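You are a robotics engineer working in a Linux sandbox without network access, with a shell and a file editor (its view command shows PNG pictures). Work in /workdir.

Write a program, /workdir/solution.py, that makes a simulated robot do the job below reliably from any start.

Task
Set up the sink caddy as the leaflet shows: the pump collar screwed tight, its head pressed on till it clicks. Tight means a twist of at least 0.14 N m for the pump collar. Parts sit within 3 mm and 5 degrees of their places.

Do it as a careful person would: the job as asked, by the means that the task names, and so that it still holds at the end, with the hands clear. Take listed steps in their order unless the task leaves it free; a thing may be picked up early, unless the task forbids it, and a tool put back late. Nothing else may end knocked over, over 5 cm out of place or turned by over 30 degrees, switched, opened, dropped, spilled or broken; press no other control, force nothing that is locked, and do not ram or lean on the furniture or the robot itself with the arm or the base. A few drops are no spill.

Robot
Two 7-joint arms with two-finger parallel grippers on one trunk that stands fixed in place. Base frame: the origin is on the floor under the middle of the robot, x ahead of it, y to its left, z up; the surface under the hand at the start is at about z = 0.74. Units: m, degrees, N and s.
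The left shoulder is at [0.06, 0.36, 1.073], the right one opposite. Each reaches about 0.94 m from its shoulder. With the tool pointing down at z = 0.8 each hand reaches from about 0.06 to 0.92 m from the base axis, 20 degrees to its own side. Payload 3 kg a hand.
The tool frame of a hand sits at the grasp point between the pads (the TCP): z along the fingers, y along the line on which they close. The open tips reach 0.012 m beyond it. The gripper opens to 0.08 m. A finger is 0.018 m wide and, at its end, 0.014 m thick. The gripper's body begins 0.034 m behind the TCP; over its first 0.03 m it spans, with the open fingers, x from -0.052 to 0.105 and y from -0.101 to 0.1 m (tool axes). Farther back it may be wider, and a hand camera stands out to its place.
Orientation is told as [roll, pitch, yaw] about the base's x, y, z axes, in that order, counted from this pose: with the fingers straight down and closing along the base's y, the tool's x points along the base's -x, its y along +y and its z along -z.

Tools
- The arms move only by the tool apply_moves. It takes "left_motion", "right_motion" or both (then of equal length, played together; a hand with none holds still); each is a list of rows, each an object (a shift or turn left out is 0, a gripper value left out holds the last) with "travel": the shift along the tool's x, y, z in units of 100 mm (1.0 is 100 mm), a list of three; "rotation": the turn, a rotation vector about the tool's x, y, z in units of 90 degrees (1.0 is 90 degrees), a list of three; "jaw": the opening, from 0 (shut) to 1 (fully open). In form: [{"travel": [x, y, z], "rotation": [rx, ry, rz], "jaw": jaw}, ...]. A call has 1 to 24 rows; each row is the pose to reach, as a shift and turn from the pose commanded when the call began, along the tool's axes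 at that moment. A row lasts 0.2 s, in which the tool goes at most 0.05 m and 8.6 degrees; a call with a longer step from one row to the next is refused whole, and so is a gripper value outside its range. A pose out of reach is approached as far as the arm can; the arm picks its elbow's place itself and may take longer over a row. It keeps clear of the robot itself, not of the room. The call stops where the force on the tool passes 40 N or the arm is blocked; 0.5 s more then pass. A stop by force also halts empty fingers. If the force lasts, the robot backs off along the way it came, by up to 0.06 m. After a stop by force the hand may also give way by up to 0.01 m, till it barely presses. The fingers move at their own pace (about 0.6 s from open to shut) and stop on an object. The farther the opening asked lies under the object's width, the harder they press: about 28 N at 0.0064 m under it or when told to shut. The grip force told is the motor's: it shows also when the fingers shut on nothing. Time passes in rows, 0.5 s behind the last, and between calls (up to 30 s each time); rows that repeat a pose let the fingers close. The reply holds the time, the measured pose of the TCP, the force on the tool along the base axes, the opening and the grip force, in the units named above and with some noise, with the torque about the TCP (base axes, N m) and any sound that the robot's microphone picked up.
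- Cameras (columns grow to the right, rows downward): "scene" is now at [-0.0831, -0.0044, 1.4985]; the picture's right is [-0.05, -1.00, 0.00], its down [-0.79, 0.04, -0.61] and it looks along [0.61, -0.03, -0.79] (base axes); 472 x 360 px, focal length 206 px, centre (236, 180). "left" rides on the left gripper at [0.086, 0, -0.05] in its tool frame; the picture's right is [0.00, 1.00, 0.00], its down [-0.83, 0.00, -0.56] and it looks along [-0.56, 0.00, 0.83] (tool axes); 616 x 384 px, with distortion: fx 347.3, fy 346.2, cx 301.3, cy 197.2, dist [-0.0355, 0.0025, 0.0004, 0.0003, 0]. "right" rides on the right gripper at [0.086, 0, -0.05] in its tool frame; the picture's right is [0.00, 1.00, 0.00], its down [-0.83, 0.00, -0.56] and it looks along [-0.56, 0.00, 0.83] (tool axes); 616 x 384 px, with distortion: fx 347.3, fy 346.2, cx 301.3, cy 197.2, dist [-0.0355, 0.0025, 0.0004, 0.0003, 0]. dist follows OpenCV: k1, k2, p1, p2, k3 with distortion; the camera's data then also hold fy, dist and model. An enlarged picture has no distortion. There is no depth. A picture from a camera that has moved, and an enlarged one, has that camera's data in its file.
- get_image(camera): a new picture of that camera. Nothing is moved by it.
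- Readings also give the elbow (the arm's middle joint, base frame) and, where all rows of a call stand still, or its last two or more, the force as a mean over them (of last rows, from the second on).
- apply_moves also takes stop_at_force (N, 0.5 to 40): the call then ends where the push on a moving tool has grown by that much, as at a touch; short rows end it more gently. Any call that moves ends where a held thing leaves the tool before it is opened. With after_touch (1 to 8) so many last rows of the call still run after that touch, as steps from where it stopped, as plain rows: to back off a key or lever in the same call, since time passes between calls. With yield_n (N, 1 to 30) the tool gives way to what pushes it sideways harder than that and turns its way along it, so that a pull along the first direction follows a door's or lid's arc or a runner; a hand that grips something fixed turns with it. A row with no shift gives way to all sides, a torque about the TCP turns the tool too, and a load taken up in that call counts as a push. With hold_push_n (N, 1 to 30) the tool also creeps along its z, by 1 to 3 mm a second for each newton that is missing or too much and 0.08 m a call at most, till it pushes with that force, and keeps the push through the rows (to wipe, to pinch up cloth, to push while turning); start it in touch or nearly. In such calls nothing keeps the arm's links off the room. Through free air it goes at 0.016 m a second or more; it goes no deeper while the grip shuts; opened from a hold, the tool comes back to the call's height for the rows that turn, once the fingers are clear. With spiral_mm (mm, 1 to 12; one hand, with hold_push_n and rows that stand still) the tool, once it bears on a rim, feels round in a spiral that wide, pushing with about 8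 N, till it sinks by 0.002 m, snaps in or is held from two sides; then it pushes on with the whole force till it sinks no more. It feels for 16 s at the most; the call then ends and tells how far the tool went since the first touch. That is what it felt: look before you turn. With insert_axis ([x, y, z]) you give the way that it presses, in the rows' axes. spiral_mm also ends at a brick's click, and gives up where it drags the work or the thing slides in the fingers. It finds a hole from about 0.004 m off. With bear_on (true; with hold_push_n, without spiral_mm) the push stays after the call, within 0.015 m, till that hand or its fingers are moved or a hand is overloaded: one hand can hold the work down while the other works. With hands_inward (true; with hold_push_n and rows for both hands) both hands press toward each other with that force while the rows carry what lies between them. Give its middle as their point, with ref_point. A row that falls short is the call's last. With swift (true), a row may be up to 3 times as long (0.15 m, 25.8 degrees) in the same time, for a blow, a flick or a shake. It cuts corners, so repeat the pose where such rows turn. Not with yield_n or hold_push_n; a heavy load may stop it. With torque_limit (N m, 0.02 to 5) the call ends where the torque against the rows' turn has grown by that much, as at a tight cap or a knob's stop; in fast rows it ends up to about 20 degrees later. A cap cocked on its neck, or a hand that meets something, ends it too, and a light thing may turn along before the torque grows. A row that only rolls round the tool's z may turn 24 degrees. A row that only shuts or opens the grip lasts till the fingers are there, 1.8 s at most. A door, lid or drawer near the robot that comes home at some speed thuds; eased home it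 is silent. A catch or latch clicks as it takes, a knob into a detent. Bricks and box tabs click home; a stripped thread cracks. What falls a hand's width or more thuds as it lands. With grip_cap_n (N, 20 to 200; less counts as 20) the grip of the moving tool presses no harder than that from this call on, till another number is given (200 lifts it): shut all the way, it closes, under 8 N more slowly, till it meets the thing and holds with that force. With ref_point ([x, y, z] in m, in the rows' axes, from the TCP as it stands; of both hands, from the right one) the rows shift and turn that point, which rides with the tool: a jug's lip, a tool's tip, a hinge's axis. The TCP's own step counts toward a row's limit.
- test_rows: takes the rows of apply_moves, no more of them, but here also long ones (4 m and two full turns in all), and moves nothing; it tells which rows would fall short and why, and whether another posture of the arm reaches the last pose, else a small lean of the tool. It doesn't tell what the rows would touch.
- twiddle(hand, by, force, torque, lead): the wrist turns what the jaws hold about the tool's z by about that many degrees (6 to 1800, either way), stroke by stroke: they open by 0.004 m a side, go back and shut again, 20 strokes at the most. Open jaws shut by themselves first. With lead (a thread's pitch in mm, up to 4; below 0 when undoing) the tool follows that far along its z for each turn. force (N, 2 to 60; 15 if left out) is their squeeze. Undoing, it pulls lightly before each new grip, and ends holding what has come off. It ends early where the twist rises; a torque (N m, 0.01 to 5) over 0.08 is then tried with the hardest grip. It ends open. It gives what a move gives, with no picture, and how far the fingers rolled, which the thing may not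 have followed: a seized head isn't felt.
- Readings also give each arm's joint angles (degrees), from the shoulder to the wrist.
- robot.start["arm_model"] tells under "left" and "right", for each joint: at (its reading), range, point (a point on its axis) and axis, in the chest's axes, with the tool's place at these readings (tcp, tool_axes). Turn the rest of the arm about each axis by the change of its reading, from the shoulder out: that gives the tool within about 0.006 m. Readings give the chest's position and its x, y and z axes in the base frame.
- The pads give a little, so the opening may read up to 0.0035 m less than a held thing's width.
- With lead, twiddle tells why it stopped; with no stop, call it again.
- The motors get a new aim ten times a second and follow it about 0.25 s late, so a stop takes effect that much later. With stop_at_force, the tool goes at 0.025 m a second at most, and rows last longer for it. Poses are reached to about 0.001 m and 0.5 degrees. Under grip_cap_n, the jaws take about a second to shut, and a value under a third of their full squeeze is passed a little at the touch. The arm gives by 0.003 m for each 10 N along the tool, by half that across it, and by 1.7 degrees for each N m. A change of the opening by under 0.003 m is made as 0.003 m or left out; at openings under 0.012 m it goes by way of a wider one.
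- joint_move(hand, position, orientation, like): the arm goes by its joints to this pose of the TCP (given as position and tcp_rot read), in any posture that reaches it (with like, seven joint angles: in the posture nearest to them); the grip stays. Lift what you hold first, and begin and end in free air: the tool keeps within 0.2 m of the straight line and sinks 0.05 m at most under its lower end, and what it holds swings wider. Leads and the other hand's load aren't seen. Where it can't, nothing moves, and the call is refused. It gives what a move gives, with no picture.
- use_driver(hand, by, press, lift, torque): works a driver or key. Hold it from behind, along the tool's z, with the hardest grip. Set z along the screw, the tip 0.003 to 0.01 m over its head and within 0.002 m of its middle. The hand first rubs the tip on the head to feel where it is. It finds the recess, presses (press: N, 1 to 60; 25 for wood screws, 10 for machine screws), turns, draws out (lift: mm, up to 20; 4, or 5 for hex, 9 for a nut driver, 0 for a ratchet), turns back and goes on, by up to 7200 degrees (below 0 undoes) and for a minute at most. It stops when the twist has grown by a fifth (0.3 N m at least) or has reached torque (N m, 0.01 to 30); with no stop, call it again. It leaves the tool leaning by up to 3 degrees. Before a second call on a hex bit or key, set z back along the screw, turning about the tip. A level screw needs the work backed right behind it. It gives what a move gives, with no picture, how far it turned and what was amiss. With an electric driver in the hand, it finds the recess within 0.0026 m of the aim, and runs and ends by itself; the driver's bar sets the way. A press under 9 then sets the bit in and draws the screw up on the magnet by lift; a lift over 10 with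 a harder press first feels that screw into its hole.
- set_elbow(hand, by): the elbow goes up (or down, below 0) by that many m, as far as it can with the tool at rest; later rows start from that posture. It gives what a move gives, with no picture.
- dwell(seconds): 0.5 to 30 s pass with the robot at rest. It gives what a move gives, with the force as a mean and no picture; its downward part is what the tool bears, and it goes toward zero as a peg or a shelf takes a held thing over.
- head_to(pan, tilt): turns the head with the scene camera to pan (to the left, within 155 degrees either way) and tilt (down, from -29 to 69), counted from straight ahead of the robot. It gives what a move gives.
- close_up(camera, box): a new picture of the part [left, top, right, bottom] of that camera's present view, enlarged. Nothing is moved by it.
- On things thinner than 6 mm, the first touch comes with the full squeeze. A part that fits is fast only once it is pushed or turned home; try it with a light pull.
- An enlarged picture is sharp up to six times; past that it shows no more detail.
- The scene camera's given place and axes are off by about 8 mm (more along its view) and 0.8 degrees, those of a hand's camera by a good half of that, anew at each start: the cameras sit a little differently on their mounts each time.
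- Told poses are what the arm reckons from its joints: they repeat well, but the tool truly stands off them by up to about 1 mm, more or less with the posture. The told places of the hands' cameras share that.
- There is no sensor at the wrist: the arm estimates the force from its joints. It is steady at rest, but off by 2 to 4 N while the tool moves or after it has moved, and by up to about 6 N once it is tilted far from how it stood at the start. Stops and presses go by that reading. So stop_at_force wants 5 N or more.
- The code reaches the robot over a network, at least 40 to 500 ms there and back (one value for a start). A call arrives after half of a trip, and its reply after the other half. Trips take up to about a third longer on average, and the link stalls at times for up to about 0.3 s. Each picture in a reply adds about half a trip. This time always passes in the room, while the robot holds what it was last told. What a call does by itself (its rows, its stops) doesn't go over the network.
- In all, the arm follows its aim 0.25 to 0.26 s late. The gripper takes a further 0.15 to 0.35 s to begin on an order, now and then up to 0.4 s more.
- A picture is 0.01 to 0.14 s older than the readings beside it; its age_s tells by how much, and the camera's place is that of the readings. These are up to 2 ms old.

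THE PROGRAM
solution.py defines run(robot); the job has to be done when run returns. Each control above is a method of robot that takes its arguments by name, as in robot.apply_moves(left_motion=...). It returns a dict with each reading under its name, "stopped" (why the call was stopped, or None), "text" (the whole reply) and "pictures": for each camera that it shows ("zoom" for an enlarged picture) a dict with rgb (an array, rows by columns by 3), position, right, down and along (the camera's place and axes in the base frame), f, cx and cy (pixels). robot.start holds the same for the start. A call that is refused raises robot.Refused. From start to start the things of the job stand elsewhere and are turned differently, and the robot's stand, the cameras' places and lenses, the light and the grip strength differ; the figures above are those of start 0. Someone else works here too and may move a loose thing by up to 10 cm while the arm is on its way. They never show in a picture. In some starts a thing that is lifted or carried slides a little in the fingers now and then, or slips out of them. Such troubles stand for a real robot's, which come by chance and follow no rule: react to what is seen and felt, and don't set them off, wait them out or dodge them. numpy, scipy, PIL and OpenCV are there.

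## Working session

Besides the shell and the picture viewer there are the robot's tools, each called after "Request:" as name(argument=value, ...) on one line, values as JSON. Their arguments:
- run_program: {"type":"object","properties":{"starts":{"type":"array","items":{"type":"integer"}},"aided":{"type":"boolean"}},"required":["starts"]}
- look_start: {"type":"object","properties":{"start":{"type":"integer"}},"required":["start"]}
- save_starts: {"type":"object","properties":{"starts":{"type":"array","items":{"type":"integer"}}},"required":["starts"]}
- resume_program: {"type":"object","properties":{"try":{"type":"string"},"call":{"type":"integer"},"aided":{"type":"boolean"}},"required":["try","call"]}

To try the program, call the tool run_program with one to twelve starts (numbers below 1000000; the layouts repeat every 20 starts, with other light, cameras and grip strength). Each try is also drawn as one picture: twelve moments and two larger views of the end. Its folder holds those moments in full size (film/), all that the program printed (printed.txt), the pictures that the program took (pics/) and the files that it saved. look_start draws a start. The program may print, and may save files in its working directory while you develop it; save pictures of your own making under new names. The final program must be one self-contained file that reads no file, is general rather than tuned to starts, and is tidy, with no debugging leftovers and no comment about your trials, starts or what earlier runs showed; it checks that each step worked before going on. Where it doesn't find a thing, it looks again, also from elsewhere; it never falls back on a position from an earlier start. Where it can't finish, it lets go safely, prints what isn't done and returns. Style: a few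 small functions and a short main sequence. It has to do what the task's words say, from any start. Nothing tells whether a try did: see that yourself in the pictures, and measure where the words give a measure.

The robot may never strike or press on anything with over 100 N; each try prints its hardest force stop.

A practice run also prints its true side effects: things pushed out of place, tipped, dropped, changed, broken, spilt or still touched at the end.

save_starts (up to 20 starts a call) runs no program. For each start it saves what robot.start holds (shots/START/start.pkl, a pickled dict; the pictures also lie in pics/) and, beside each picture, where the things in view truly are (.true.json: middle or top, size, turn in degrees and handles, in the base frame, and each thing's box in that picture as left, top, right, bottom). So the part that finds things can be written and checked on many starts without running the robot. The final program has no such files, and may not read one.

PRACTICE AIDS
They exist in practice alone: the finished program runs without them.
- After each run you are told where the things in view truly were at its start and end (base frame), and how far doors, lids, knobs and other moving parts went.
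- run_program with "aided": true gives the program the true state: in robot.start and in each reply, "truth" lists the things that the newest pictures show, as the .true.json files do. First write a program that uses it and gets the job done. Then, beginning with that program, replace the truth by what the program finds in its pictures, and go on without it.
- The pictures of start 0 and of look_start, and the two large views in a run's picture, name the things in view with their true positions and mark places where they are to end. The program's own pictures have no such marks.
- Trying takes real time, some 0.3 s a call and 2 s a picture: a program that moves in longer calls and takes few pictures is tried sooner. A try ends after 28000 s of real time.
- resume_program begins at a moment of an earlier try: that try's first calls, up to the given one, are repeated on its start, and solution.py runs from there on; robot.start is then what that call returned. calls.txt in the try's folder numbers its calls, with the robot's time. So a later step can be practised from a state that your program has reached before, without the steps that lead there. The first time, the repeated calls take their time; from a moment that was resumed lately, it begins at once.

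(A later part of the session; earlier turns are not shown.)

```bash
cd /workdir && cat src/d_arms.py src/e_finding.py
```

```text
# ------------------------------------------------------------------ the arms

DOWN = turned(Y, 180)


def hand_points(width, step=0.008):
    finger, fine, coarse = FINGER.surface(step * 0.6) + Y * width / 2, PALM.surface(step), PALM.surface(step * 1.4)
    return np.r_[fine[fine[:, 2] > -0.07], coarse[coarse[:, 2] <= -0.07], finger, finger * (1, -1, 1)].astype(np.float32)


class Arm:
    """Kinematics, bulk and plain moves of one arm."""

    def __init__(self, link, side):
        model, chest = link.now["arm_model"][side], np.array(link.now["chest position"])
        self.link, self.side, self.zero = link, side, np.array(model["at"])
        self.low, self.high = np.array(model["range"]).T + [[6], [-6]]
        self.high[5] = 130
        self.pivots, self.axes = np.array(model["point"]) + chest, unit(np.array(model["axis"]))
        self.tool = frame(model["tcp"] + chest, model["tool_axes"][2], model["tool_axes"][1])
        self.balls, self.trail = self.bulk(), []
        camera = link.now["pictures"][side]
        self.mount = Mount(MOUNT, inv(self.pose) @ frame(camera["position"], camera["along"], camera["down"]))
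        self.load = None  # name of what the hand holds, and its pose in the tool's frame

    def bulk(self):
        """Balls that cover the links: the link's number, the middle and the radius."""
        (shoulder, _, upper, elbow, wrist, _, flange), axes = self.pivots, self.axes
        back = axes[4] * np.sign(axes[4] @ (elbow - wrist))
        balls = [(2, shoulder + s * (upper - shoulder), 0.072) for s in (0.35, 0.6, 0.85)]
        balls += [(2, elbow + s * axes[3], 0.066) for s in (-0.05, 0, 0.05)]
        balls += [(4, wrist + s * back, 0.064) for s in (0.36, 0.3, 0.24, 0.18, 0.12)]
        balls += [(4, wrist + s * back + side * axes[5], 0.056) for s in (0, 0.07) for side in (-0.07, 0, 0.07)]
        balls += [(5, flange - s * self.tool[:3, 2], 0.057) for s in (0.06, 0.1, 0.14)]
        return [np.array(column) for column in zip(*balls)]

    joints = property(lambda self: np.array(self.link.now[self.side + "_joint angles"]))
    width = property(lambda self: self.link.now[self.side + "_gripper_width"])
    force = property(lambda self: np.array(self.link.now[self.side + "_force"]))

    @property
    def pose(self):
        T = pose(self.link.now[self.side + "_position"])
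        T[:3, :3] = Rotation.from_euler("xyz", self.link.now[self.side + "_tcp_rot"], degrees=True).as_matrix()
        return T @ DOWN

    def links(self, joints):
        steps = pose(self.pivots, (np.atleast_2d(joints) - self.zero)[..., None] * self.axes) @ pose(-self.pivots)
        for k in range(1, 7):
            steps[:, k] = steps[:, k - 1] @ steps[:, k]
        return steps

    def tool_at(self, joints):
        return self.links(joints)[:, 6] @ self.tool

    def balls_at(self, joints):
        link, middles, radii = self.balls
        return carry(self.links(joints)[:, link], middles[:, None])[:, :, 0], radii

    def solve(self, goals, joints, rounds=30):
        """Postures near the given ones that bring the tool to the goals, and whether they do."""
        joints = np.array(np.broadcast_to(joints, goals.shape[:-2] + (7,)), float).reshape(-1, 7)
        for _ in range(rounds):
            links = self.links(joints)
            tool = links[:, 6] @ self.tool
            axes = (links[..., :3, :3] @ self.axes[..., None])[..., 0]
            levers = tool[:, None, :3, 3] - carry(links, self.pivots[:, None])[:, :, 0]
            J = np.concatenate([np.cross(axes, levers), 0.3 * axes], 2)
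            error = np.c_[goals[..., :3, 3] - tool[:, :3, 3], 0.3 * np.radians(turn_of(goals @ inv(tool)))]
            if np.abs(error).max() < 1e-4:
                break
            step = np.degrees(J @ np.linalg.solve(J.swapaxes(1, 2) @ J + 2e-4 * np.eye(6), error[..., None]))[..., 0]
            joints = np.clip(joints + step / np.maximum(1, np.abs(step).max(1, keepdims=True) / 25), self.low, self.high)
        return joints, norm(error, axis=1) < 1e-3

    def move(self, goal, speed=0.15, **options):
        """Go straight to the goal; tells why the arm was stopped, or None."""
        distance, angle = gap(self.pose, goal)
        count = int(max(distance / speed / 0.2, angle / 7)) + 1
        steps = between(np.eye(4), inv(self.pose) @ goal, np.arange(1, count + 1) / count)[:24]
        rows = [dict(travel=list(10 * T[:3, 3]), rotation=list(turn_of(T) / 90)) for T in steps]
        stopped = self.rows(rows, **options)
        return stopped if stopped or count <= 24 else self.move(goal, speed, **options)

    def rows(self, rows, **options):
        return self.link.call("apply_moves", **{self.side + "_motion": rows}, **options)["stopped"]

    def grip(self, width):
        self.rows([dict(jaw=float(np.clip(width / 0.08, 0, 1)))])

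    def swing(self, joints, goal=None):
        """Go by the joints to this posture, in stretches short enough for the robot; tells whether it accepted them."""
        start = self.joints
        tools = self.tool_at(np.linspace(start, joints, 9))
        chord = np.linspace(tools[0, :3, 3], tools[-1, :3, 3], 9)
        if norm(tools[:, :3, 3] - chord, axis=1).max() > 0.08 or tools[:, 2, 3].min() < chord[:, 2].min() - 0.03:
            return self.swing((start + joints) / 2) and self.swing(joints, goal)
        goal = tools[-1] if goal is None else goal
        angles = Rotation.from_matrix((goal @ DOWN)[:3, :3]).as_euler("xyz", degrees=True)
        try:
            reply = self.link.call("joint_move", hand=self.side, position=list(goal[:3, 3]), orientation=list(angles), like=list(joints))
        except Refusal:
            return False
        self.trail.append(start)
        if reply["stopped"]:
            raise Trouble(f"the {self.side} arm was stopped: {reply['stopped']}")
        return True


class Refusal(Trouble):
    """The robot would not do what it was asked."""


class Link:
    """The robot with its newest readings."""

    def __init__(self, robot):
        self.robot, self.now = robot, dict(robot.start)

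    def call(self, name, **arguments):
        try:
            reply = getattr(self.robot, name)(**arguments)
        except self.robot.Refused as why:
            raise Refusal(f"{name} was refused: {why}")
        self.now.update(reply)
        return reply


# ------------------------------------------------------------------ the room and paths through it

class World:
    """What stands where."""
    FAR = 0.06

    def __init__(self, robot):
        self.link = Link(robot)
        self.arms = [Arm(self.link, side) for side in ("left", "right")]
        self.poses, self.done = {"mast": np.eye(4)}, []
        self.wall, self.front = 0.54, 0.25      # y of the side wall, x of the table's near edge

    def solids(self, *but):
        return [(SHAPES[name], T) for name, T in self.poses.items() if name not in but + ("mast", "unknown")]

    def other(self, arm):
        return self.arms[arm is self.arms[0]]

    def distance(self, points, skip=(), far=FAR, floor=True):
        """How far points are from the table, the side wall and the things that stand about; at most far."""
        flat = points.reshape(-1, 3)
        x, y, z = np.ascontiguousarray(flat.T, np.float32)
        out = np.minimum(np.minimum(z - np.float32(TABLE_Z * floor), np.float32(self.wall) - y), np.float32(far))
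        for name, T in self.poses.items():
            if name not in skip:
                shape = SHAPES[name]
                middle, half = carry(T, shape.middle)[0], np.abs(T[:3, :3]) @ (shape.high - shape.low) / 2 + far
                low, high = np.float32([middle - half, middle + half])
                near = np.flatnonzero((z < high[2]) & (x > low[0]) & (x < high[0]) & (y > low[1]) & (y < high[1]))
                if len(near):
                    out[near] = np.minimum(out[near], shape.distance(carry(inv(T), flat[near])))
        return out.reshape(points.shape[:-1])

    def room_for_arm(self, arm, joints):
        """Clearance of the arm's links from the room, and of the links and the hand from the other arm."""
        middles, radii = arm.balls_at(joints)
        room = (self.distance(middles, far=0.12) - radii).min(1)
        (mine, my_radii), (theirs, their_radii) = with_hand(arm, joints), with_hand(self.other(arm), self.other(arm).joints)
        apart = norm(mine[:, :, None] - theirs[0], axis=-1) - my_radii[:, None] - their_radii
        return np.minimum(room, apart.min((1, 2)))

    def room_for(self, arm, joints):
        """Clearance of the whole arm with what it holds."""
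        points = hand_points(arm.width, 0.016)
        if arm.load:
            points = np.r_[points, carry(arm.load[1], SHAPES[arm.load[0]].surface(0.008))]
        return np.minimum(self.room_for_arm(arm, joints), self.distance(carry(arm.tool_at(joints), points)).min(1))

    def free_way(self, arm, a, b, margin=0.02):
        """Whether the arm can swing from a to b; close to its ends the way may be as tight as they are."""
        count = int(np.abs(b - a).max() / 2.5) + 3
        room = self.room_for(arm, np.linspace(a, b, count))
        from_a = np.linspace(0, np.abs(b - a).max(), count) * 0.0004
        return (room >= np.minimum(margin, np.minimum(room[0] + from_a, room[-1] + from_a[::-1]) - 0.002)).all()

    def waypoints(self, arm, goal):
        """The arm's posture, the goal, and free postures on, over and around the straight way between them."""
        ends = np.array([arm.joints, goal])
        line = np.linspace(*ends, 5)
        tools = arm.tool_at(line)
        tools[:, :3, 3] = np.linspace(tools[0, :3, 3], tools[-1, :3, 3], 5)
        shifts = [(x, 0, z) for x in (0, -0.1) for z in (0, 0.04, 0.08, 0.13, 0.2)]
        over = arm.solve(every(pose(shifts), tools), np.tile(line, (len(shifts), 1)))[0]
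        around = np.tile(line, (12, 1)) + RANDOM.normal(size=(60, 7)) * np.linspace(5, 35, 60)[:, None]
        nodes = np.clip(np.vstack([over, around, *arm.trail[-8:]]), arm.low, arm.high)
        return np.r_[ends, nodes[self.room_for(arm, nodes) > 0.025]]

    def route(self, arm, goal, direct=True):
        """Postures by which the arm can swing to the goal posture, low down if it carries something; or None."""
        nodes = self.waypoints(arm, goal)
        halfway = arm.tool_at((nodes[:, None] + nodes).reshape(-1, 7) / 2)[:, :3, 3].reshape(len(nodes), -1, 3)
        places = halfway.diagonal().T
        lengths = 2 * norm(halfway - places, axis=-1) + norm(nodes[:, None] - nodes, axis=-1) / 600
        lengths *= 1 + bool(arm.load) * (np.maximum(halfway[..., 2] - TABLE_Z, 0) / 0.15) ** 2
        lengths = np.maximum(lengths, lengths.T) + 0.15
        lengths[0, 1] *= direct
        tested = set()
        while len(tested) < 400:
            before, path = dijkstra(lengths, indices=0, return_predecessors=True)[1], [1]
            while path[0] > 0:
                path.insert(0, before[path[0]])
            if path[0] < 0:
                break
            step = next((step for step in zip(path, path[1:]) if step not in tested), None)
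            if step is None:
                return nodes[path[1:]]
            tested.add(step)
            lengths[step] *= self.free_way(arm, *nodes[list(step)])
        return None

    def postures(self, arm, goals):
        """For each goal the best posture that reaches it clear of the room, and its cost (inf if there is none)."""
        goals = goals.reshape(-1, 4, 4)
        inward = 1 if arm.side == "left" else 0
        seeds = np.array([arm.joints] + [(a, 10, b, 110, c, 60, d) for a, b, c in ((0, 0, 0), (30, -20, 50), (-20, 30, -50))
                                         for d in (-130, 30)])
        goals = np.repeat(goals, len(seeds), 0)
        joints, reached = arm.solve(goals, np.tile(seeds, (len(goals) // len(seeds), 1)))
        room = np.full(len(goals), -1.0)
        if reached.any():
            room[reached] = self.room_for_arm(arm, joints[reached])
        slack = np.minimum(joints - arm.low, arm.high - joints)
        cost = (np.maximum(0, 20 - slack) ** 2).sum(1) / 400 + np.maximum(0, 45 - joints[:, 3]) / 20 \
            + np.maximum(0, 0.045 - room) * 40 + np.abs(joints[:, [0, 2, 4]]).sum(1) / 300 + norm(joints - arm.joints, axis=1) / 600
        cost = np.where(room > 0.012, cost, np.inf).reshape(-1, len(seeds))
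        return joints.reshape(-1, len(seeds), 7)[np.arange(len(cost)), cost.argmin(1)], cost.min(1)

    def go(self, arm, goals, costs=0.0, margin=0.03):
        """Swing to the cheapest of the goals to which there is a way, and tell which that is."""
        goals = goals.reshape(-1, 4, 4)
        joints, cost = self.postures(arm, goals)
        cost = np.where(self.room_for(arm, joints) > margin, cost + costs, np.inf)
        for k in np.argsort(cost)[:min(6, np.isfinite(cost).sum())]:
            if self.follow(arm, joints[k], goals[k]):
                return k
        raise Trouble(f"no way for the {arm.side} arm")

    def follow(self, arm, joints, goal):
        """Swing to the posture, which puts the tool at the goal; tells whether a way was found."""
        if np.abs(joints - arm.joints).max() < 15 and sum(gap(arm.pose, goal) / np.array((0.003, 1))) < 1:
            return True
        for attempt in range(4):
            route = self.route(arm, joints, direct=not attempt)
            if route is None:
                break
            if all(arm.swing(q) for q in route[:-1]) and arm.swing(joints, goal):
                return True
        return False


def with_hand(arm, joints):
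    """The arm's balls and a few more that cover its hand."""
    middles, radii = arm.balls_at(joints)
    hand = carry(arm.tool_at(joints), np.array([(0, -0.06, -0.075), (0, 0.06, -0.075), (0, 0, -0.01), (0.08, 0, -0.065)]))
    return np.concatenate([middles, hand], 1), np.r_[radii, 0.068, 0.068, 0.06, 0.035]



# ------------------------------------------------------------------ finding things

def grid_points(xs, ys, zs):
    return np.stack(np.meshgrid(np.arange(*xs), np.arange(*ys), zs, indexing="ij"), -1).astype(np.float32)


def colour_share(colour, points, pictures):
    """For each point, in how large a share of the pictures that show it it has this colour."""
    mean, tolerance = np.float32(COLOURS[colour]).reshape(2, 3)
    total, seen = 0, 0
    for picture in pictures:
        colours = sample(picture.features(2)[1], picture.pixels(points))
        misfit = (((colours[..., :3] - mean) / tolerance) ** 2).sum(-1)
        total, seen = total + colours[..., 3] / (1 + (misfit / 4) ** 2), seen + colours[..., 3]
    return total / (seen + 0.5)


def note_table_colour(picture):
    """Learn from a picture from above what the table looks like in this camera."""
    points = grid_points((0.42, 0.8, 0.01), (-0.6, 0.5, 0.01), [TABLE_Z]).reshape(-1, 3)
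    colours = sample(picture.colours(1), picture.pixels(points[~picture.hidden(points)])[None])[0] + picture.mount.table_colour
    colours = colours[np.abs(colours[:, :2] - (0.19, 0.36)).max(1) < 0.12]
    picture.mount.table_colour = np.median(colours[colours[:, 2] > np.median(colours[:, 2]) - 0.1], 0) - np.float32(0.04 * Z)


def table_edge(pictures, outward, span, along):
    """Where, within the span, the table's colour ends in this direction at a straight edge."""
    offsets, slopes, steps = np.arange(*span, 0.002), np.linspace(-0.09, 0.09, 19), np.arange(*along, 0.01)
    way, places = X + Y - np.abs(outward), offsets[:, None, None] + slopes[:, None] * (steps - steps.mean())
    points, total = places[..., None] * np.abs(outward) + steps[:, None] * way + TABLE_Z * Z, 0
    for picture in pictures:
        pixels = picture.pixels(points)
        edges, (u, v) = sample(picture.features(2)[0], pixels), np.moveaxis(unit(picture.pixels(points + 0.001 * way) - pixels), -1, 0)
        total = total + edges[..., 0] * (u * u - v * v) + edges[..., 1] * 2 * u * v
    total = total * (colour_share("table", points - 0.02 * outward, pictures) - colour_share("table", points + 0.02 * outward, pictures) + 0.1)
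    return places[np.unravel_index(total.sum(-1).argmax(), places.shape[:2])]


def settler(world, name):
    """A function that sets poses of this thing down on the table, the board or the caddy."""
    points = SHAPES[name].surface(SHAPES[name].radius / 5)
    slabs = [(inv(world.poses[slab]).astype(np.float32), SHAPES[slab].pieces[0]["half"])
             for slab in ("board", "caddy") if slab in world.poses and name not in FURNITURE]

    def settle(poses):
        placed = carry(poses.astype(np.float32), points)
        heights = placed[..., 2] - TABLE_Z
        for into, half in slabs:
            x, y = np.moveaxis(np.abs(placed @ into[:2, :3].T + into[:2, 3]), -1, 0)
            heights = heights - 2 * half[2] * ((x < half[0]) & (y < half[1]))
        poses[:, 2, 3] -= heights.min(1)
        return poses
    return settle


def seeds_for(world, name, pictures, near, count=30000):
    """Resting poses of the thing, strewn where the pictures have its colour."""
    shape, (colour, rests) = SHAPES[name], SOUGHT[name]
    step = max(0.005, shape.radius / 15)
    spots = grid_points((world.front, 1.1, step), (-0.8, world.wall, step), TABLE_Z + np.array([0.018, 0.03, 0.045, 0.065, 0.09]))
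    spots = spots[norm(spots[..., 0, :2] - near[:2], axis=-1) < near[2]]
    weights = colour_share(colour, spots, pictures) * (world.distance(spots, ("unknown", name), 0.004) > 0.003)
    weights = (weights.max(1) + 0.02).astype(float) ** 5
    spots = spots[RANDOM.choice(len(spots), count, p=weights / weights.sum()), 0] + RANDOM.uniform(-0.5, 0.5, (count, 3)) * step
    skin = shape.skin()
    marks = RANDOM.choice(skin[np.isclose(skin[:, 3:9], COLOURS[colour]).all(1), :3], count)
    return pose(spots, np.outer(RANDOM.uniform(0, 360, count), Z)) @ pose(turn=rests)[RANDOM.integers(len(rests), size=count)] @ pose(-marks)


def find(world, name, pictures, near=(0.6, 0, 1)):
    """The likeliest pose of the thing within near = (x, y, radius), and how well it agrees with the pictures."""
    shape, settle, large = SHAPES[name], settler(world, name), name in FURNITURE
    core = shape.skin()[:30, :3]
    for picture in pictures:
        picture.cover(world.solids(name))

    def doubt(poses):
        points = carry(poses, core)
        overlap = np.maximum(-world.distance(points, ("unknown", name), 0.001) - 0.002, 0) + np.maximum(world.front - points[..., 0], 0)
        return 200 * overlap.mean(1) + lean(poses) / 1500 * (name in ("cup", "grid", "head"))

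    found = search(shape, settle(seeds_for(world, name, pictures, near)), pictures, settle, doubt,
                   blur=max(0.004, shape.radius / 15), tilt=not large)
    scores = likeness(shape, found, pictures, 0.003 if large else 0.001) - doubt(found)
    return found[scores.argmax()], scores.max()
```

```bash
cd /workdir && cat src/f_planning.py src/g_looking.py
```

```text
# ------------------------------------------------------------------ where the parts go and how they can be held

ROUND, SQUARE, OBLONG, PLAIN = [turned(Z, np.arange(0, 360, step)) for step in (15, 90, 180, 360)]

# In the leaflet's order: what each part sits on, its place there, how deep it goes in (mm) and its symmetries.
PARTS = {"bottle": ("caddy", (-80, -11, 14), 20, SQUARE), "collar": ("bottle", (0, 0, 92), 78, ROUND),
         "head": ("collar", (0, 0, 30), 11, PLAIN), "grid": ("caddy", (0, -12, 14), 20, OBLONG),
         "scourer": ("grid", (0, 0, 5), 37, np.array([np.eye(4), pose((0, 0, 0.09), (180, 0, 0))])),
         "cup": ("caddy", (80, -11, 14), 20, ROUND), "brush": ("cup", (0, 0, 5), 33, ROUND), "rail": ("caddy", (0, 50, 10), 24, OBLONG)}

# The ways to hold each part: middle (mm), closing direction, width (mm) and reluctance.
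HOLDS = {
    "bottle": [((0, 0, 70), Y, 50, 0), ((0, 0, 55), Y, 50, 0.2)] + [((0, 0, 99), way, 24, 2) for way in circle(24)[:6]],
    "collar": [((0, 0, 9), Y, 33, 0), ((0, 13, 9), Z, 17.5, 4), ((0, 0, 29), Y, 13.6, 3)] + [((0, 0, z), Y, 6.2, 3) for z in (-30, -45, -60)],
    "head": [((0, 0, z), way, 25, abs(way[1]) + (z - 14) / 4) for way in ROUND[[0, 1, 2, 3, 4, -4, -3, -2, -1], :3, 0] for z in (14, 18)]
    + [((0, -28, 17), X, 7.6, 4), ((0, -15, 16), Y, 54.7, 3)],
    "grid": [((0, 42.5, 34), Y, 3, 0), ((0, 42.5, 34), X, 38, 0.5), ((0, 0, 3), X, 38, 1)],
    "scourer": [((0, 0, 72), Y, 68, 0), ((0, 0, 72), X, 30, 0), ((0, 18, 72), X, 30, 0.3), ((0, -18, 72), X, 30, 0.3)],
    "cup": [((0, 0, 34), Y, 54, 0), ((0, 25.4, 34), Y, 3, 1), ((0, 0, 20), Y, 54, 0.5)],
    "brush": [((0, 0, 62), Y, 30, 0), ((0, 0, 35), Y, 42, 0.5)],
    "rail": [((x, 0, 136), Y, 8, abs(x) / 30) for x in (0, -25, 25)],
}
SPARE = 0.013       # how much wider than a part the fingers open
HOVER = 0.07        # how far back from a grasp the hand stops to look


def place_of(world, name):
    """Where the part is to end."""
    on, offset = PARTS[name][:2]
    return frame((world.poses[on] @ pose(np.array(offset) / 1000))[:3, 3], Z, world.poses["caddy"][:3, 1])


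def grasps_of(name):
    """The tool poses on the part at which the hand is clear of it, their widths and their reluctances."""
    shape = SHAPES[name]
    if "grasps" not in shape.memo:
        found = []
        for middle, closing, width, reluctance in HOLDS[name]:
            for back in (0, 0.004, 0.008)[:3 if name in ("head", "collar") else 1]:
                tools = every(frame(np.array(middle) / 1000, -Y if closing is Z else -Z, closing), turned(Y, np.arange(0, 360, 15)), OBLONG, pose(-back * Z))
                tools = tools[shape.distance(carry(tools, PALM.surface(0.008))).min(1) > 0.003]
                tools = tools[shape.distance(carry(tools, hand_points(width / 1000 + 0.004))).min(1) > 0.001]
                found += [(tool, width / 1000, reluctance + 60 * back) for tool in tools]
        shape.memo["grasps"] = [np.array(column) for column in zip(*found)]
    return shape.memo["grasps"]


def way_out(world, name, T, skip=()):
    """The shift, upward if possible, by which the part comes free of what is around it."""
    ways = unit(np.r_[[Z], Z + 0.4 * circle(8), Z + circle(8)])
    points = carry(T, SHAPES[name].surface(0.004)) + ways[:, None, None] * np.linspace(0.015, 0.075, 7)[:, None, None]
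    room = world.distance(points, skip + (name,), 0.006).min((1, 2))
    return 0.075 * (Z if name == "rail" else ways[(room + 0.02 * ways[:, 2]).argmax()])


def holding_costs(world, name, T, shift, skip=(), wanted=None):
    """Cost and posture for each arm, symmetry and grasp of holding the part at T, coming or going by the shift."""
    grasps, widths, reluctance = grasps_of(name)
    if PARTS[name][3] is ROUND and lean(T) > 3:
        T = frame(T[:3, 3], T[:3, 2], np.cross(Z, T[:3, 2]))
    tools = every(T, PARTS[name][3], grasps).reshape(-1, len(grasps), 4, 4)
    tilt = 180 - lean(tools)
    cost = np.where((tilt < 95) & (True if wanted is None else wanted), reluctance / 2 + (tilt / 60) ** 2, np.inf)
    for width in np.unique(widths):
        points, left = hand_points(width + SPARE), np.isfinite(cost) & (widths == width)
        tightest = np.full(cost.shape, 0.012)
        for back, share in ((0, 0), (0.012, 0), (0.03, 0), (0.05, 0), (HOVER, 0), (0, 0.25), (0, 0.5), (0, 0.75), (0, 1)):
            if left.any():
                room = world.distance(carry(np.float32(pose(share * shift + 0.001 * Z) @ tools[left] @ pose(-back * Z)), points), skip + (name,), 0.012).min(1)
                tightest[left] = np.minimum(tightest[left], room if back or share or (room < 0.0025).all() else np.where(room < 0.0025, room, 1))
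                left &= tightest >= 0.0025
        cost[:, widths == width] += np.where(left, ((0.012 - tightest) / 0.007) ** 2, np.inf)[:, widths == width]
    costs, postures = np.full((2,) + cost.shape, np.inf), np.zeros((2,) + cost.shape + (7,))
    free = np.isfinite(cost)
    for k, arm in enumerate(world.arms if free.any() else ()):
        joints, effort = world.postures(arm, tools[free])
        for ends in (tools[free] @ pose(-HOVER * Z), pose(shift) @ tools[free]):
            there, reached = arm.solve(ends, joints)
            effort[~reached | (np.abs(there - joints).max(1) > 45) | (world.room_for_arm(arm, there) < 0.012)] = np.inf
        costs[k][free], postures[k][free] = cost[free] + effort, joints
    return costs, postures, tools


class Transfer:
    """The cheapest way to take a part at one pose and put it down at another with the same grasp."""

    def __init__(self, world, name, taking, goal, depth=0.0, skip=()):
        self.name, self.goal, self.rise = name, goal, Z * (depth + 0.015)
        self.putting = holding_costs(world, name, goal, self.rise, skip, np.isfinite(taking[0]).any((0, 1)))
        total = taking[0].min(1) + self.putting[0].min(1)
        side, grasp = np.unravel_index(total.argmin(), total.shape)
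        self.cost, self.arm, self.width = total.min(), world.arms[side], grasps_of(name)[1][grasp]
        (self.take_joints, self.take), (self.put_joints, self.put) = [
            (postures[side, k, grasp], tools[k, grasp])
            for costs, postures, tools in (taking, self.putting) for k in [costs[side, :, grasp].argmin()]]


def taking_costs(world, name, T, skip=()):
    return holding_costs(world, name, T, way_out(world, name, T, skip), skip)


def free_spots(world, name, avoid=()):
    """Roomy places on the table, best first and well apart."""
    spots = grid_points((world.front + 0.07, 0.75, 0.02), (-0.55, world.wall - 0.14, 0.02), [TABLE_Z + 0.01]).reshape(-1, 3)
    low = world.distance(spots, (name,), 0.1, floor=False)
    high = np.min([world.distance(spots + z * Z, (name, "board", "caddy"), 0.16, floor=False) for z in (0.03, 0.1)], 0)
    worth = np.where(low > SHAPES[name].radius + 0.01, high + np.minimum(low, 0.08), -1) - 0.1 * norm(spots[:, :2] - (0.45, -0.1), axis=1)
    for place in avoid:
        worth -= np.maximum(0, 0.25 - norm(spots[:, :2] - place[:2], axis=1))
    while worth.max() > 0:
        spot = spots[worth.argmax()]
        worth[norm(spots - spot, axis=1) < 0.15] = -1
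        yield spot


def resting_poses(world, name, avoid=()):
    """Poses in which the part could be set down for a while."""
    rests = ON_SIDE[:1] if name in ("collar", "rail") else STANDING + ON_SIDE[:int(lean(world.poses[name]) > 45)]
    for spot in list(free_spots(world, name, avoid))[:3]:
        poses = every(pose(spot), turned(Z, np.arange(0, 360, 90)), pose(turn=rests), pose(-SHAPES[name].middle))
        yield from settler(world, name)(poses[:1] if PARTS[name][3] is ROUND and len(rests) == 1 and name != "collar" else poses)


def plan(world, name):
    """The next transfer that brings the part nearer to its place: there, by way of a free spot, or of what is in the way."""
    taking, goal, depth = taking_costs(world, name, world.poses[name]), place_of(world, name), PARTS[name][2] / 1000
    best = Transfer(world, name, taking, goal, depth)
    best.final, least = True, best.cost
    for stop in resting_poses(world, name) if least > 4.5 and np.isfinite(taking[0]).any() else ():
        first = Transfer(world, name, taking, stop)
        if np.isfinite(first.cost):
            cost = 1.5 + first.cost / 2 + Transfer(world, name, taking_costs(world, name, stop), goal, depth).cost
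            if cost < least:
                best, least, first.final = first, cost, False
            if least < 4.5 + taking[0].min():
                break
    if np.isfinite(least):
        return best
    raise Trouble(f"no way to take the {name}")


# ------------------------------------------------------------------ looking

def hand_solids(arm):
    return [(PALM, arm.pose)] + [(FINGER, T) for T in every(arm.pose, OBLONG, pose(Y * arm.width / 2))]


def shoot(world, arm):
    world.link.call("dwell", seconds=0.5)
    data = world.link.call("get_image", camera=arm.side)["pictures"][arm.side]
    return Picture(data, arm.pose, arm.mount, Slack(DRIFT), hand_solids(arm)[1:] + hand_solids(world.other(arm)))


def points_of(name, T, count=200):
    return carry(T, SHAPES[name].skin()[:count, :3]).reshape(-1, 3)


def enlarge(world, arm, picture, points):
    """A close-up of the points from where the picture was just taken, or that picture if there is nothing to gain."""
    pixels = picture.pixels(points[picture.shows(points)])
    if len(pixels) < 30:
        return picture
    half = max(np.ptp(pixels, axis=0) / picture.size * 0.6 + 0.03) * picture.size
    if half[0] > 0.4 * picture.size[0]:
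        return picture
    middle = np.clip((pixels.min(0) + pixels.max(0)) / 2, half, picture.size - half)
    data = world.link.call("close_up", camera=arm.side, box=np.r_[middle - half, middle + half].round().astype(int).tolist())
    return Picture(data["pictures"]["zoom"], picture.tool, arm.mount, picture.drift, picture.screens)


def aim(world, arm, eyes, point, costs=0.0, rolls=(0, 180)):
    """Bring the hand's camera to the best of these places, looking at the point."""
    eyes = np.reshape(eyes, (-1, 3))
    down = np.where(np.abs(unit(point - eyes)[:, 2:]) > 0.9, -X, -Z)
    goals = every(frame(eyes, point - eyes, down), turned(Z, np.array(rolls)), inv(arm.mount.T))
    world.go(arm, goals, np.repeat(np.broadcast_to(costs, len(eyes)), len(rolls)))


def view(world, arm, eye, point, rolls=(0, 180)):
    """A picture of the point from this place or, if need be, from a little higher and nearer to the robot."""
    aim(world, arm, eye + np.outer((0, 0.04, 0.08), Z - X), np.array(point), (0, 1, 2), rolls)
    return shoot(world, arm)


def watch(world, arm, points, screens, across=(), slant=45):
    """Aim at the points from where most of them are seen, at about this slant and across the lines of sight given."""
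    middle = (points.min(0) + points.max(0)) / 2
    ways = np.concatenate([np.cos(up) * circle(16) + np.sin(up) * Z for up in np.radians([20, 35, 50, 70])])
    eyes = middle + ways * (0.24 + norm(np.ptp(points, axis=0)) / 4)
    costs = np.abs(np.degrees(np.arcsin(ways[:, 2])) - slant) / 60
    costs += [4 * hidden(points, eye, screens + hand_solids(world.other(arm))).mean() for eye in eyes]
    for eye in across:
        costs += 1.5 * (ways @ unit(eye - middle)) ** 4
    aim(world, arm, eyes, middle, costs)


def eye_of(arm):
    return (arm.pose @ arm.mount.T)[:3, 3]


def park(world, arm):
    world.go(arm, pose((0.3, 0.38, 1.18) if arm.side == "left" else (0.3, -0.5, 1.15)) @ DOWN, margin=0)


def refine(world, name, T, pictures, give=(0.004, 0.004, 0.002, 6, 6, 6)):
    """Fit a thing that is at rest; a part that nearly stands upright is tried as standing."""
    shape, others = SHAPES[name], world.solids(name)
    if name in FURNITURE:
        return fit(shape, T, pictures, others, 0.008, LEVEL, free=())
    T, score = fit(shape, T, pictures, others, 0.004, give)
    if lean(T) < 8:
        level = frame(carry(T, shape.middle)[0], Z, T[:3, 1]) @ pose(-shape.middle)
        level = level if name == "rail" else settler(world, name)(level[None])[0]
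        if gap(T, level)[0] < 0.005:
            level, level_score = fit(shape, level, pictures, others, 0.002, LEVEL)
            if level_score > score - 0.04:
                return level, level_score
    return T, score


def seat_camera(picture):
    """Learn roughly how the camera sits on the hand from where the open finger tips appear."""
    note_table_colour(picture)
    span = (-0.015, 0.015, 0.0015)
    shifts = grid_points(span, span, np.arange(*span)).reshape(-1, 3)
    picture.mount.add(np.r_[-shifts[likeness(TIPS, pose(shifts), [picture.from_hand()], 0.001).argmax()], 0, 0, 0])
    fit(TIPS, np.eye(4), [picture.from_hand()], (), 0.002, FIXED, [picture.mount])


def calibrate(world, overviews):
    """Find the caddy, and learn from views of it and of the finger tips exactly how the cameras sit."""
    caddy, score = find(world, "caddy", overviews)
    if score < 0.25:
        raise Trouble("the caddy was not found")
    top, pictures = caddy[:3, 3] + 0.017 * Z, []
    for arm, side in zip(world.arms[::-1], (-1, 1)):
        for offset, rolls in (((-0.15, 0.08 * side, 0.28), (180,)), ((0, 0.17 * side, 0.3), (-90 * side,)), ((0, 0, 0.36), (0, 30, -30))):
            pictures.append(view(world, arm, top + offset, top, rolls))
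        park(world, arm)
    guesses = [Guess(SHAPES["caddy"], caddy, pictures, LEVEL)]
    adjust(guesses, (), 0.01, [Slack(FIXED)])
    for reach in (0.008, 0.003):
        adjust(guesses + [Guess(TIPS, np.eye(4), [picture.from_hand() for picture in pictures])], (), reach,
               [arm.mount for arm in world.arms] + [picture.drift for picture in pictures])
    world.poses["caddy"] = guesses[0].T
    return pictures


def survey(world):
    """Find everything on the table."""
    left, right = world.arms
    world.poses["unknown"] = np.eye(4)
    pictures = [view(world, arm, (0.55, y, 1.22), (0.58, y, TABLE_Z), (180,)) for arm, y in ((right, -0.22), (left, 0.25))]
    for picture in pictures:
        seat_camera(picture)
    park(world, left)
    ahead = [view(world, right, (0.45, -0.1, 1.22), (0.88, -0.05, 0.83), (0,))]
    pictures += calibrate(world, pictures)
    world.front = table_edge(pictures, -X, (0.15, 0.55), (-0.5, 0.5)).min() - 0.005
    world.wall = table_edge(pictures, Y, (0.47, 0.8), (0.4, 0.9)).min() + 0.005
    for name, views in (("board", pictures), ("leaflet", pictures[:2] + 3 * ahead)):
        world.poses[name] = refine(world, name, find(world, name, views)[0], views)[0]
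    board = world.poses["board"][:3, 3]
    for arm, offsets in ((right, ((0.07, -0.33), (-0.12, -0.3))), (left, ((0.07, 0.14), (-0.12, 0.12), (-0.12, -0.1), (0.07, -0.08)))):
        pictures += [view(world, arm, board + (x, y, 0.42), board + y * Y) for x, y in offsets]
        park(world, arm)
    del world.poses["unknown"]
    world.poses["rail"] = refine(world, "rail", world.poses["board"] @ pose((-0.08, 0.07, 0.012)), pictures)[0]
    for name in ("scourer", "bottle", "cup", "grid", "brush", "collar", "head"):
        T, score = find(world, name, pictures)
        world.poses[name] = refine(world, name, T, pictures)[0]
    return pictures
```

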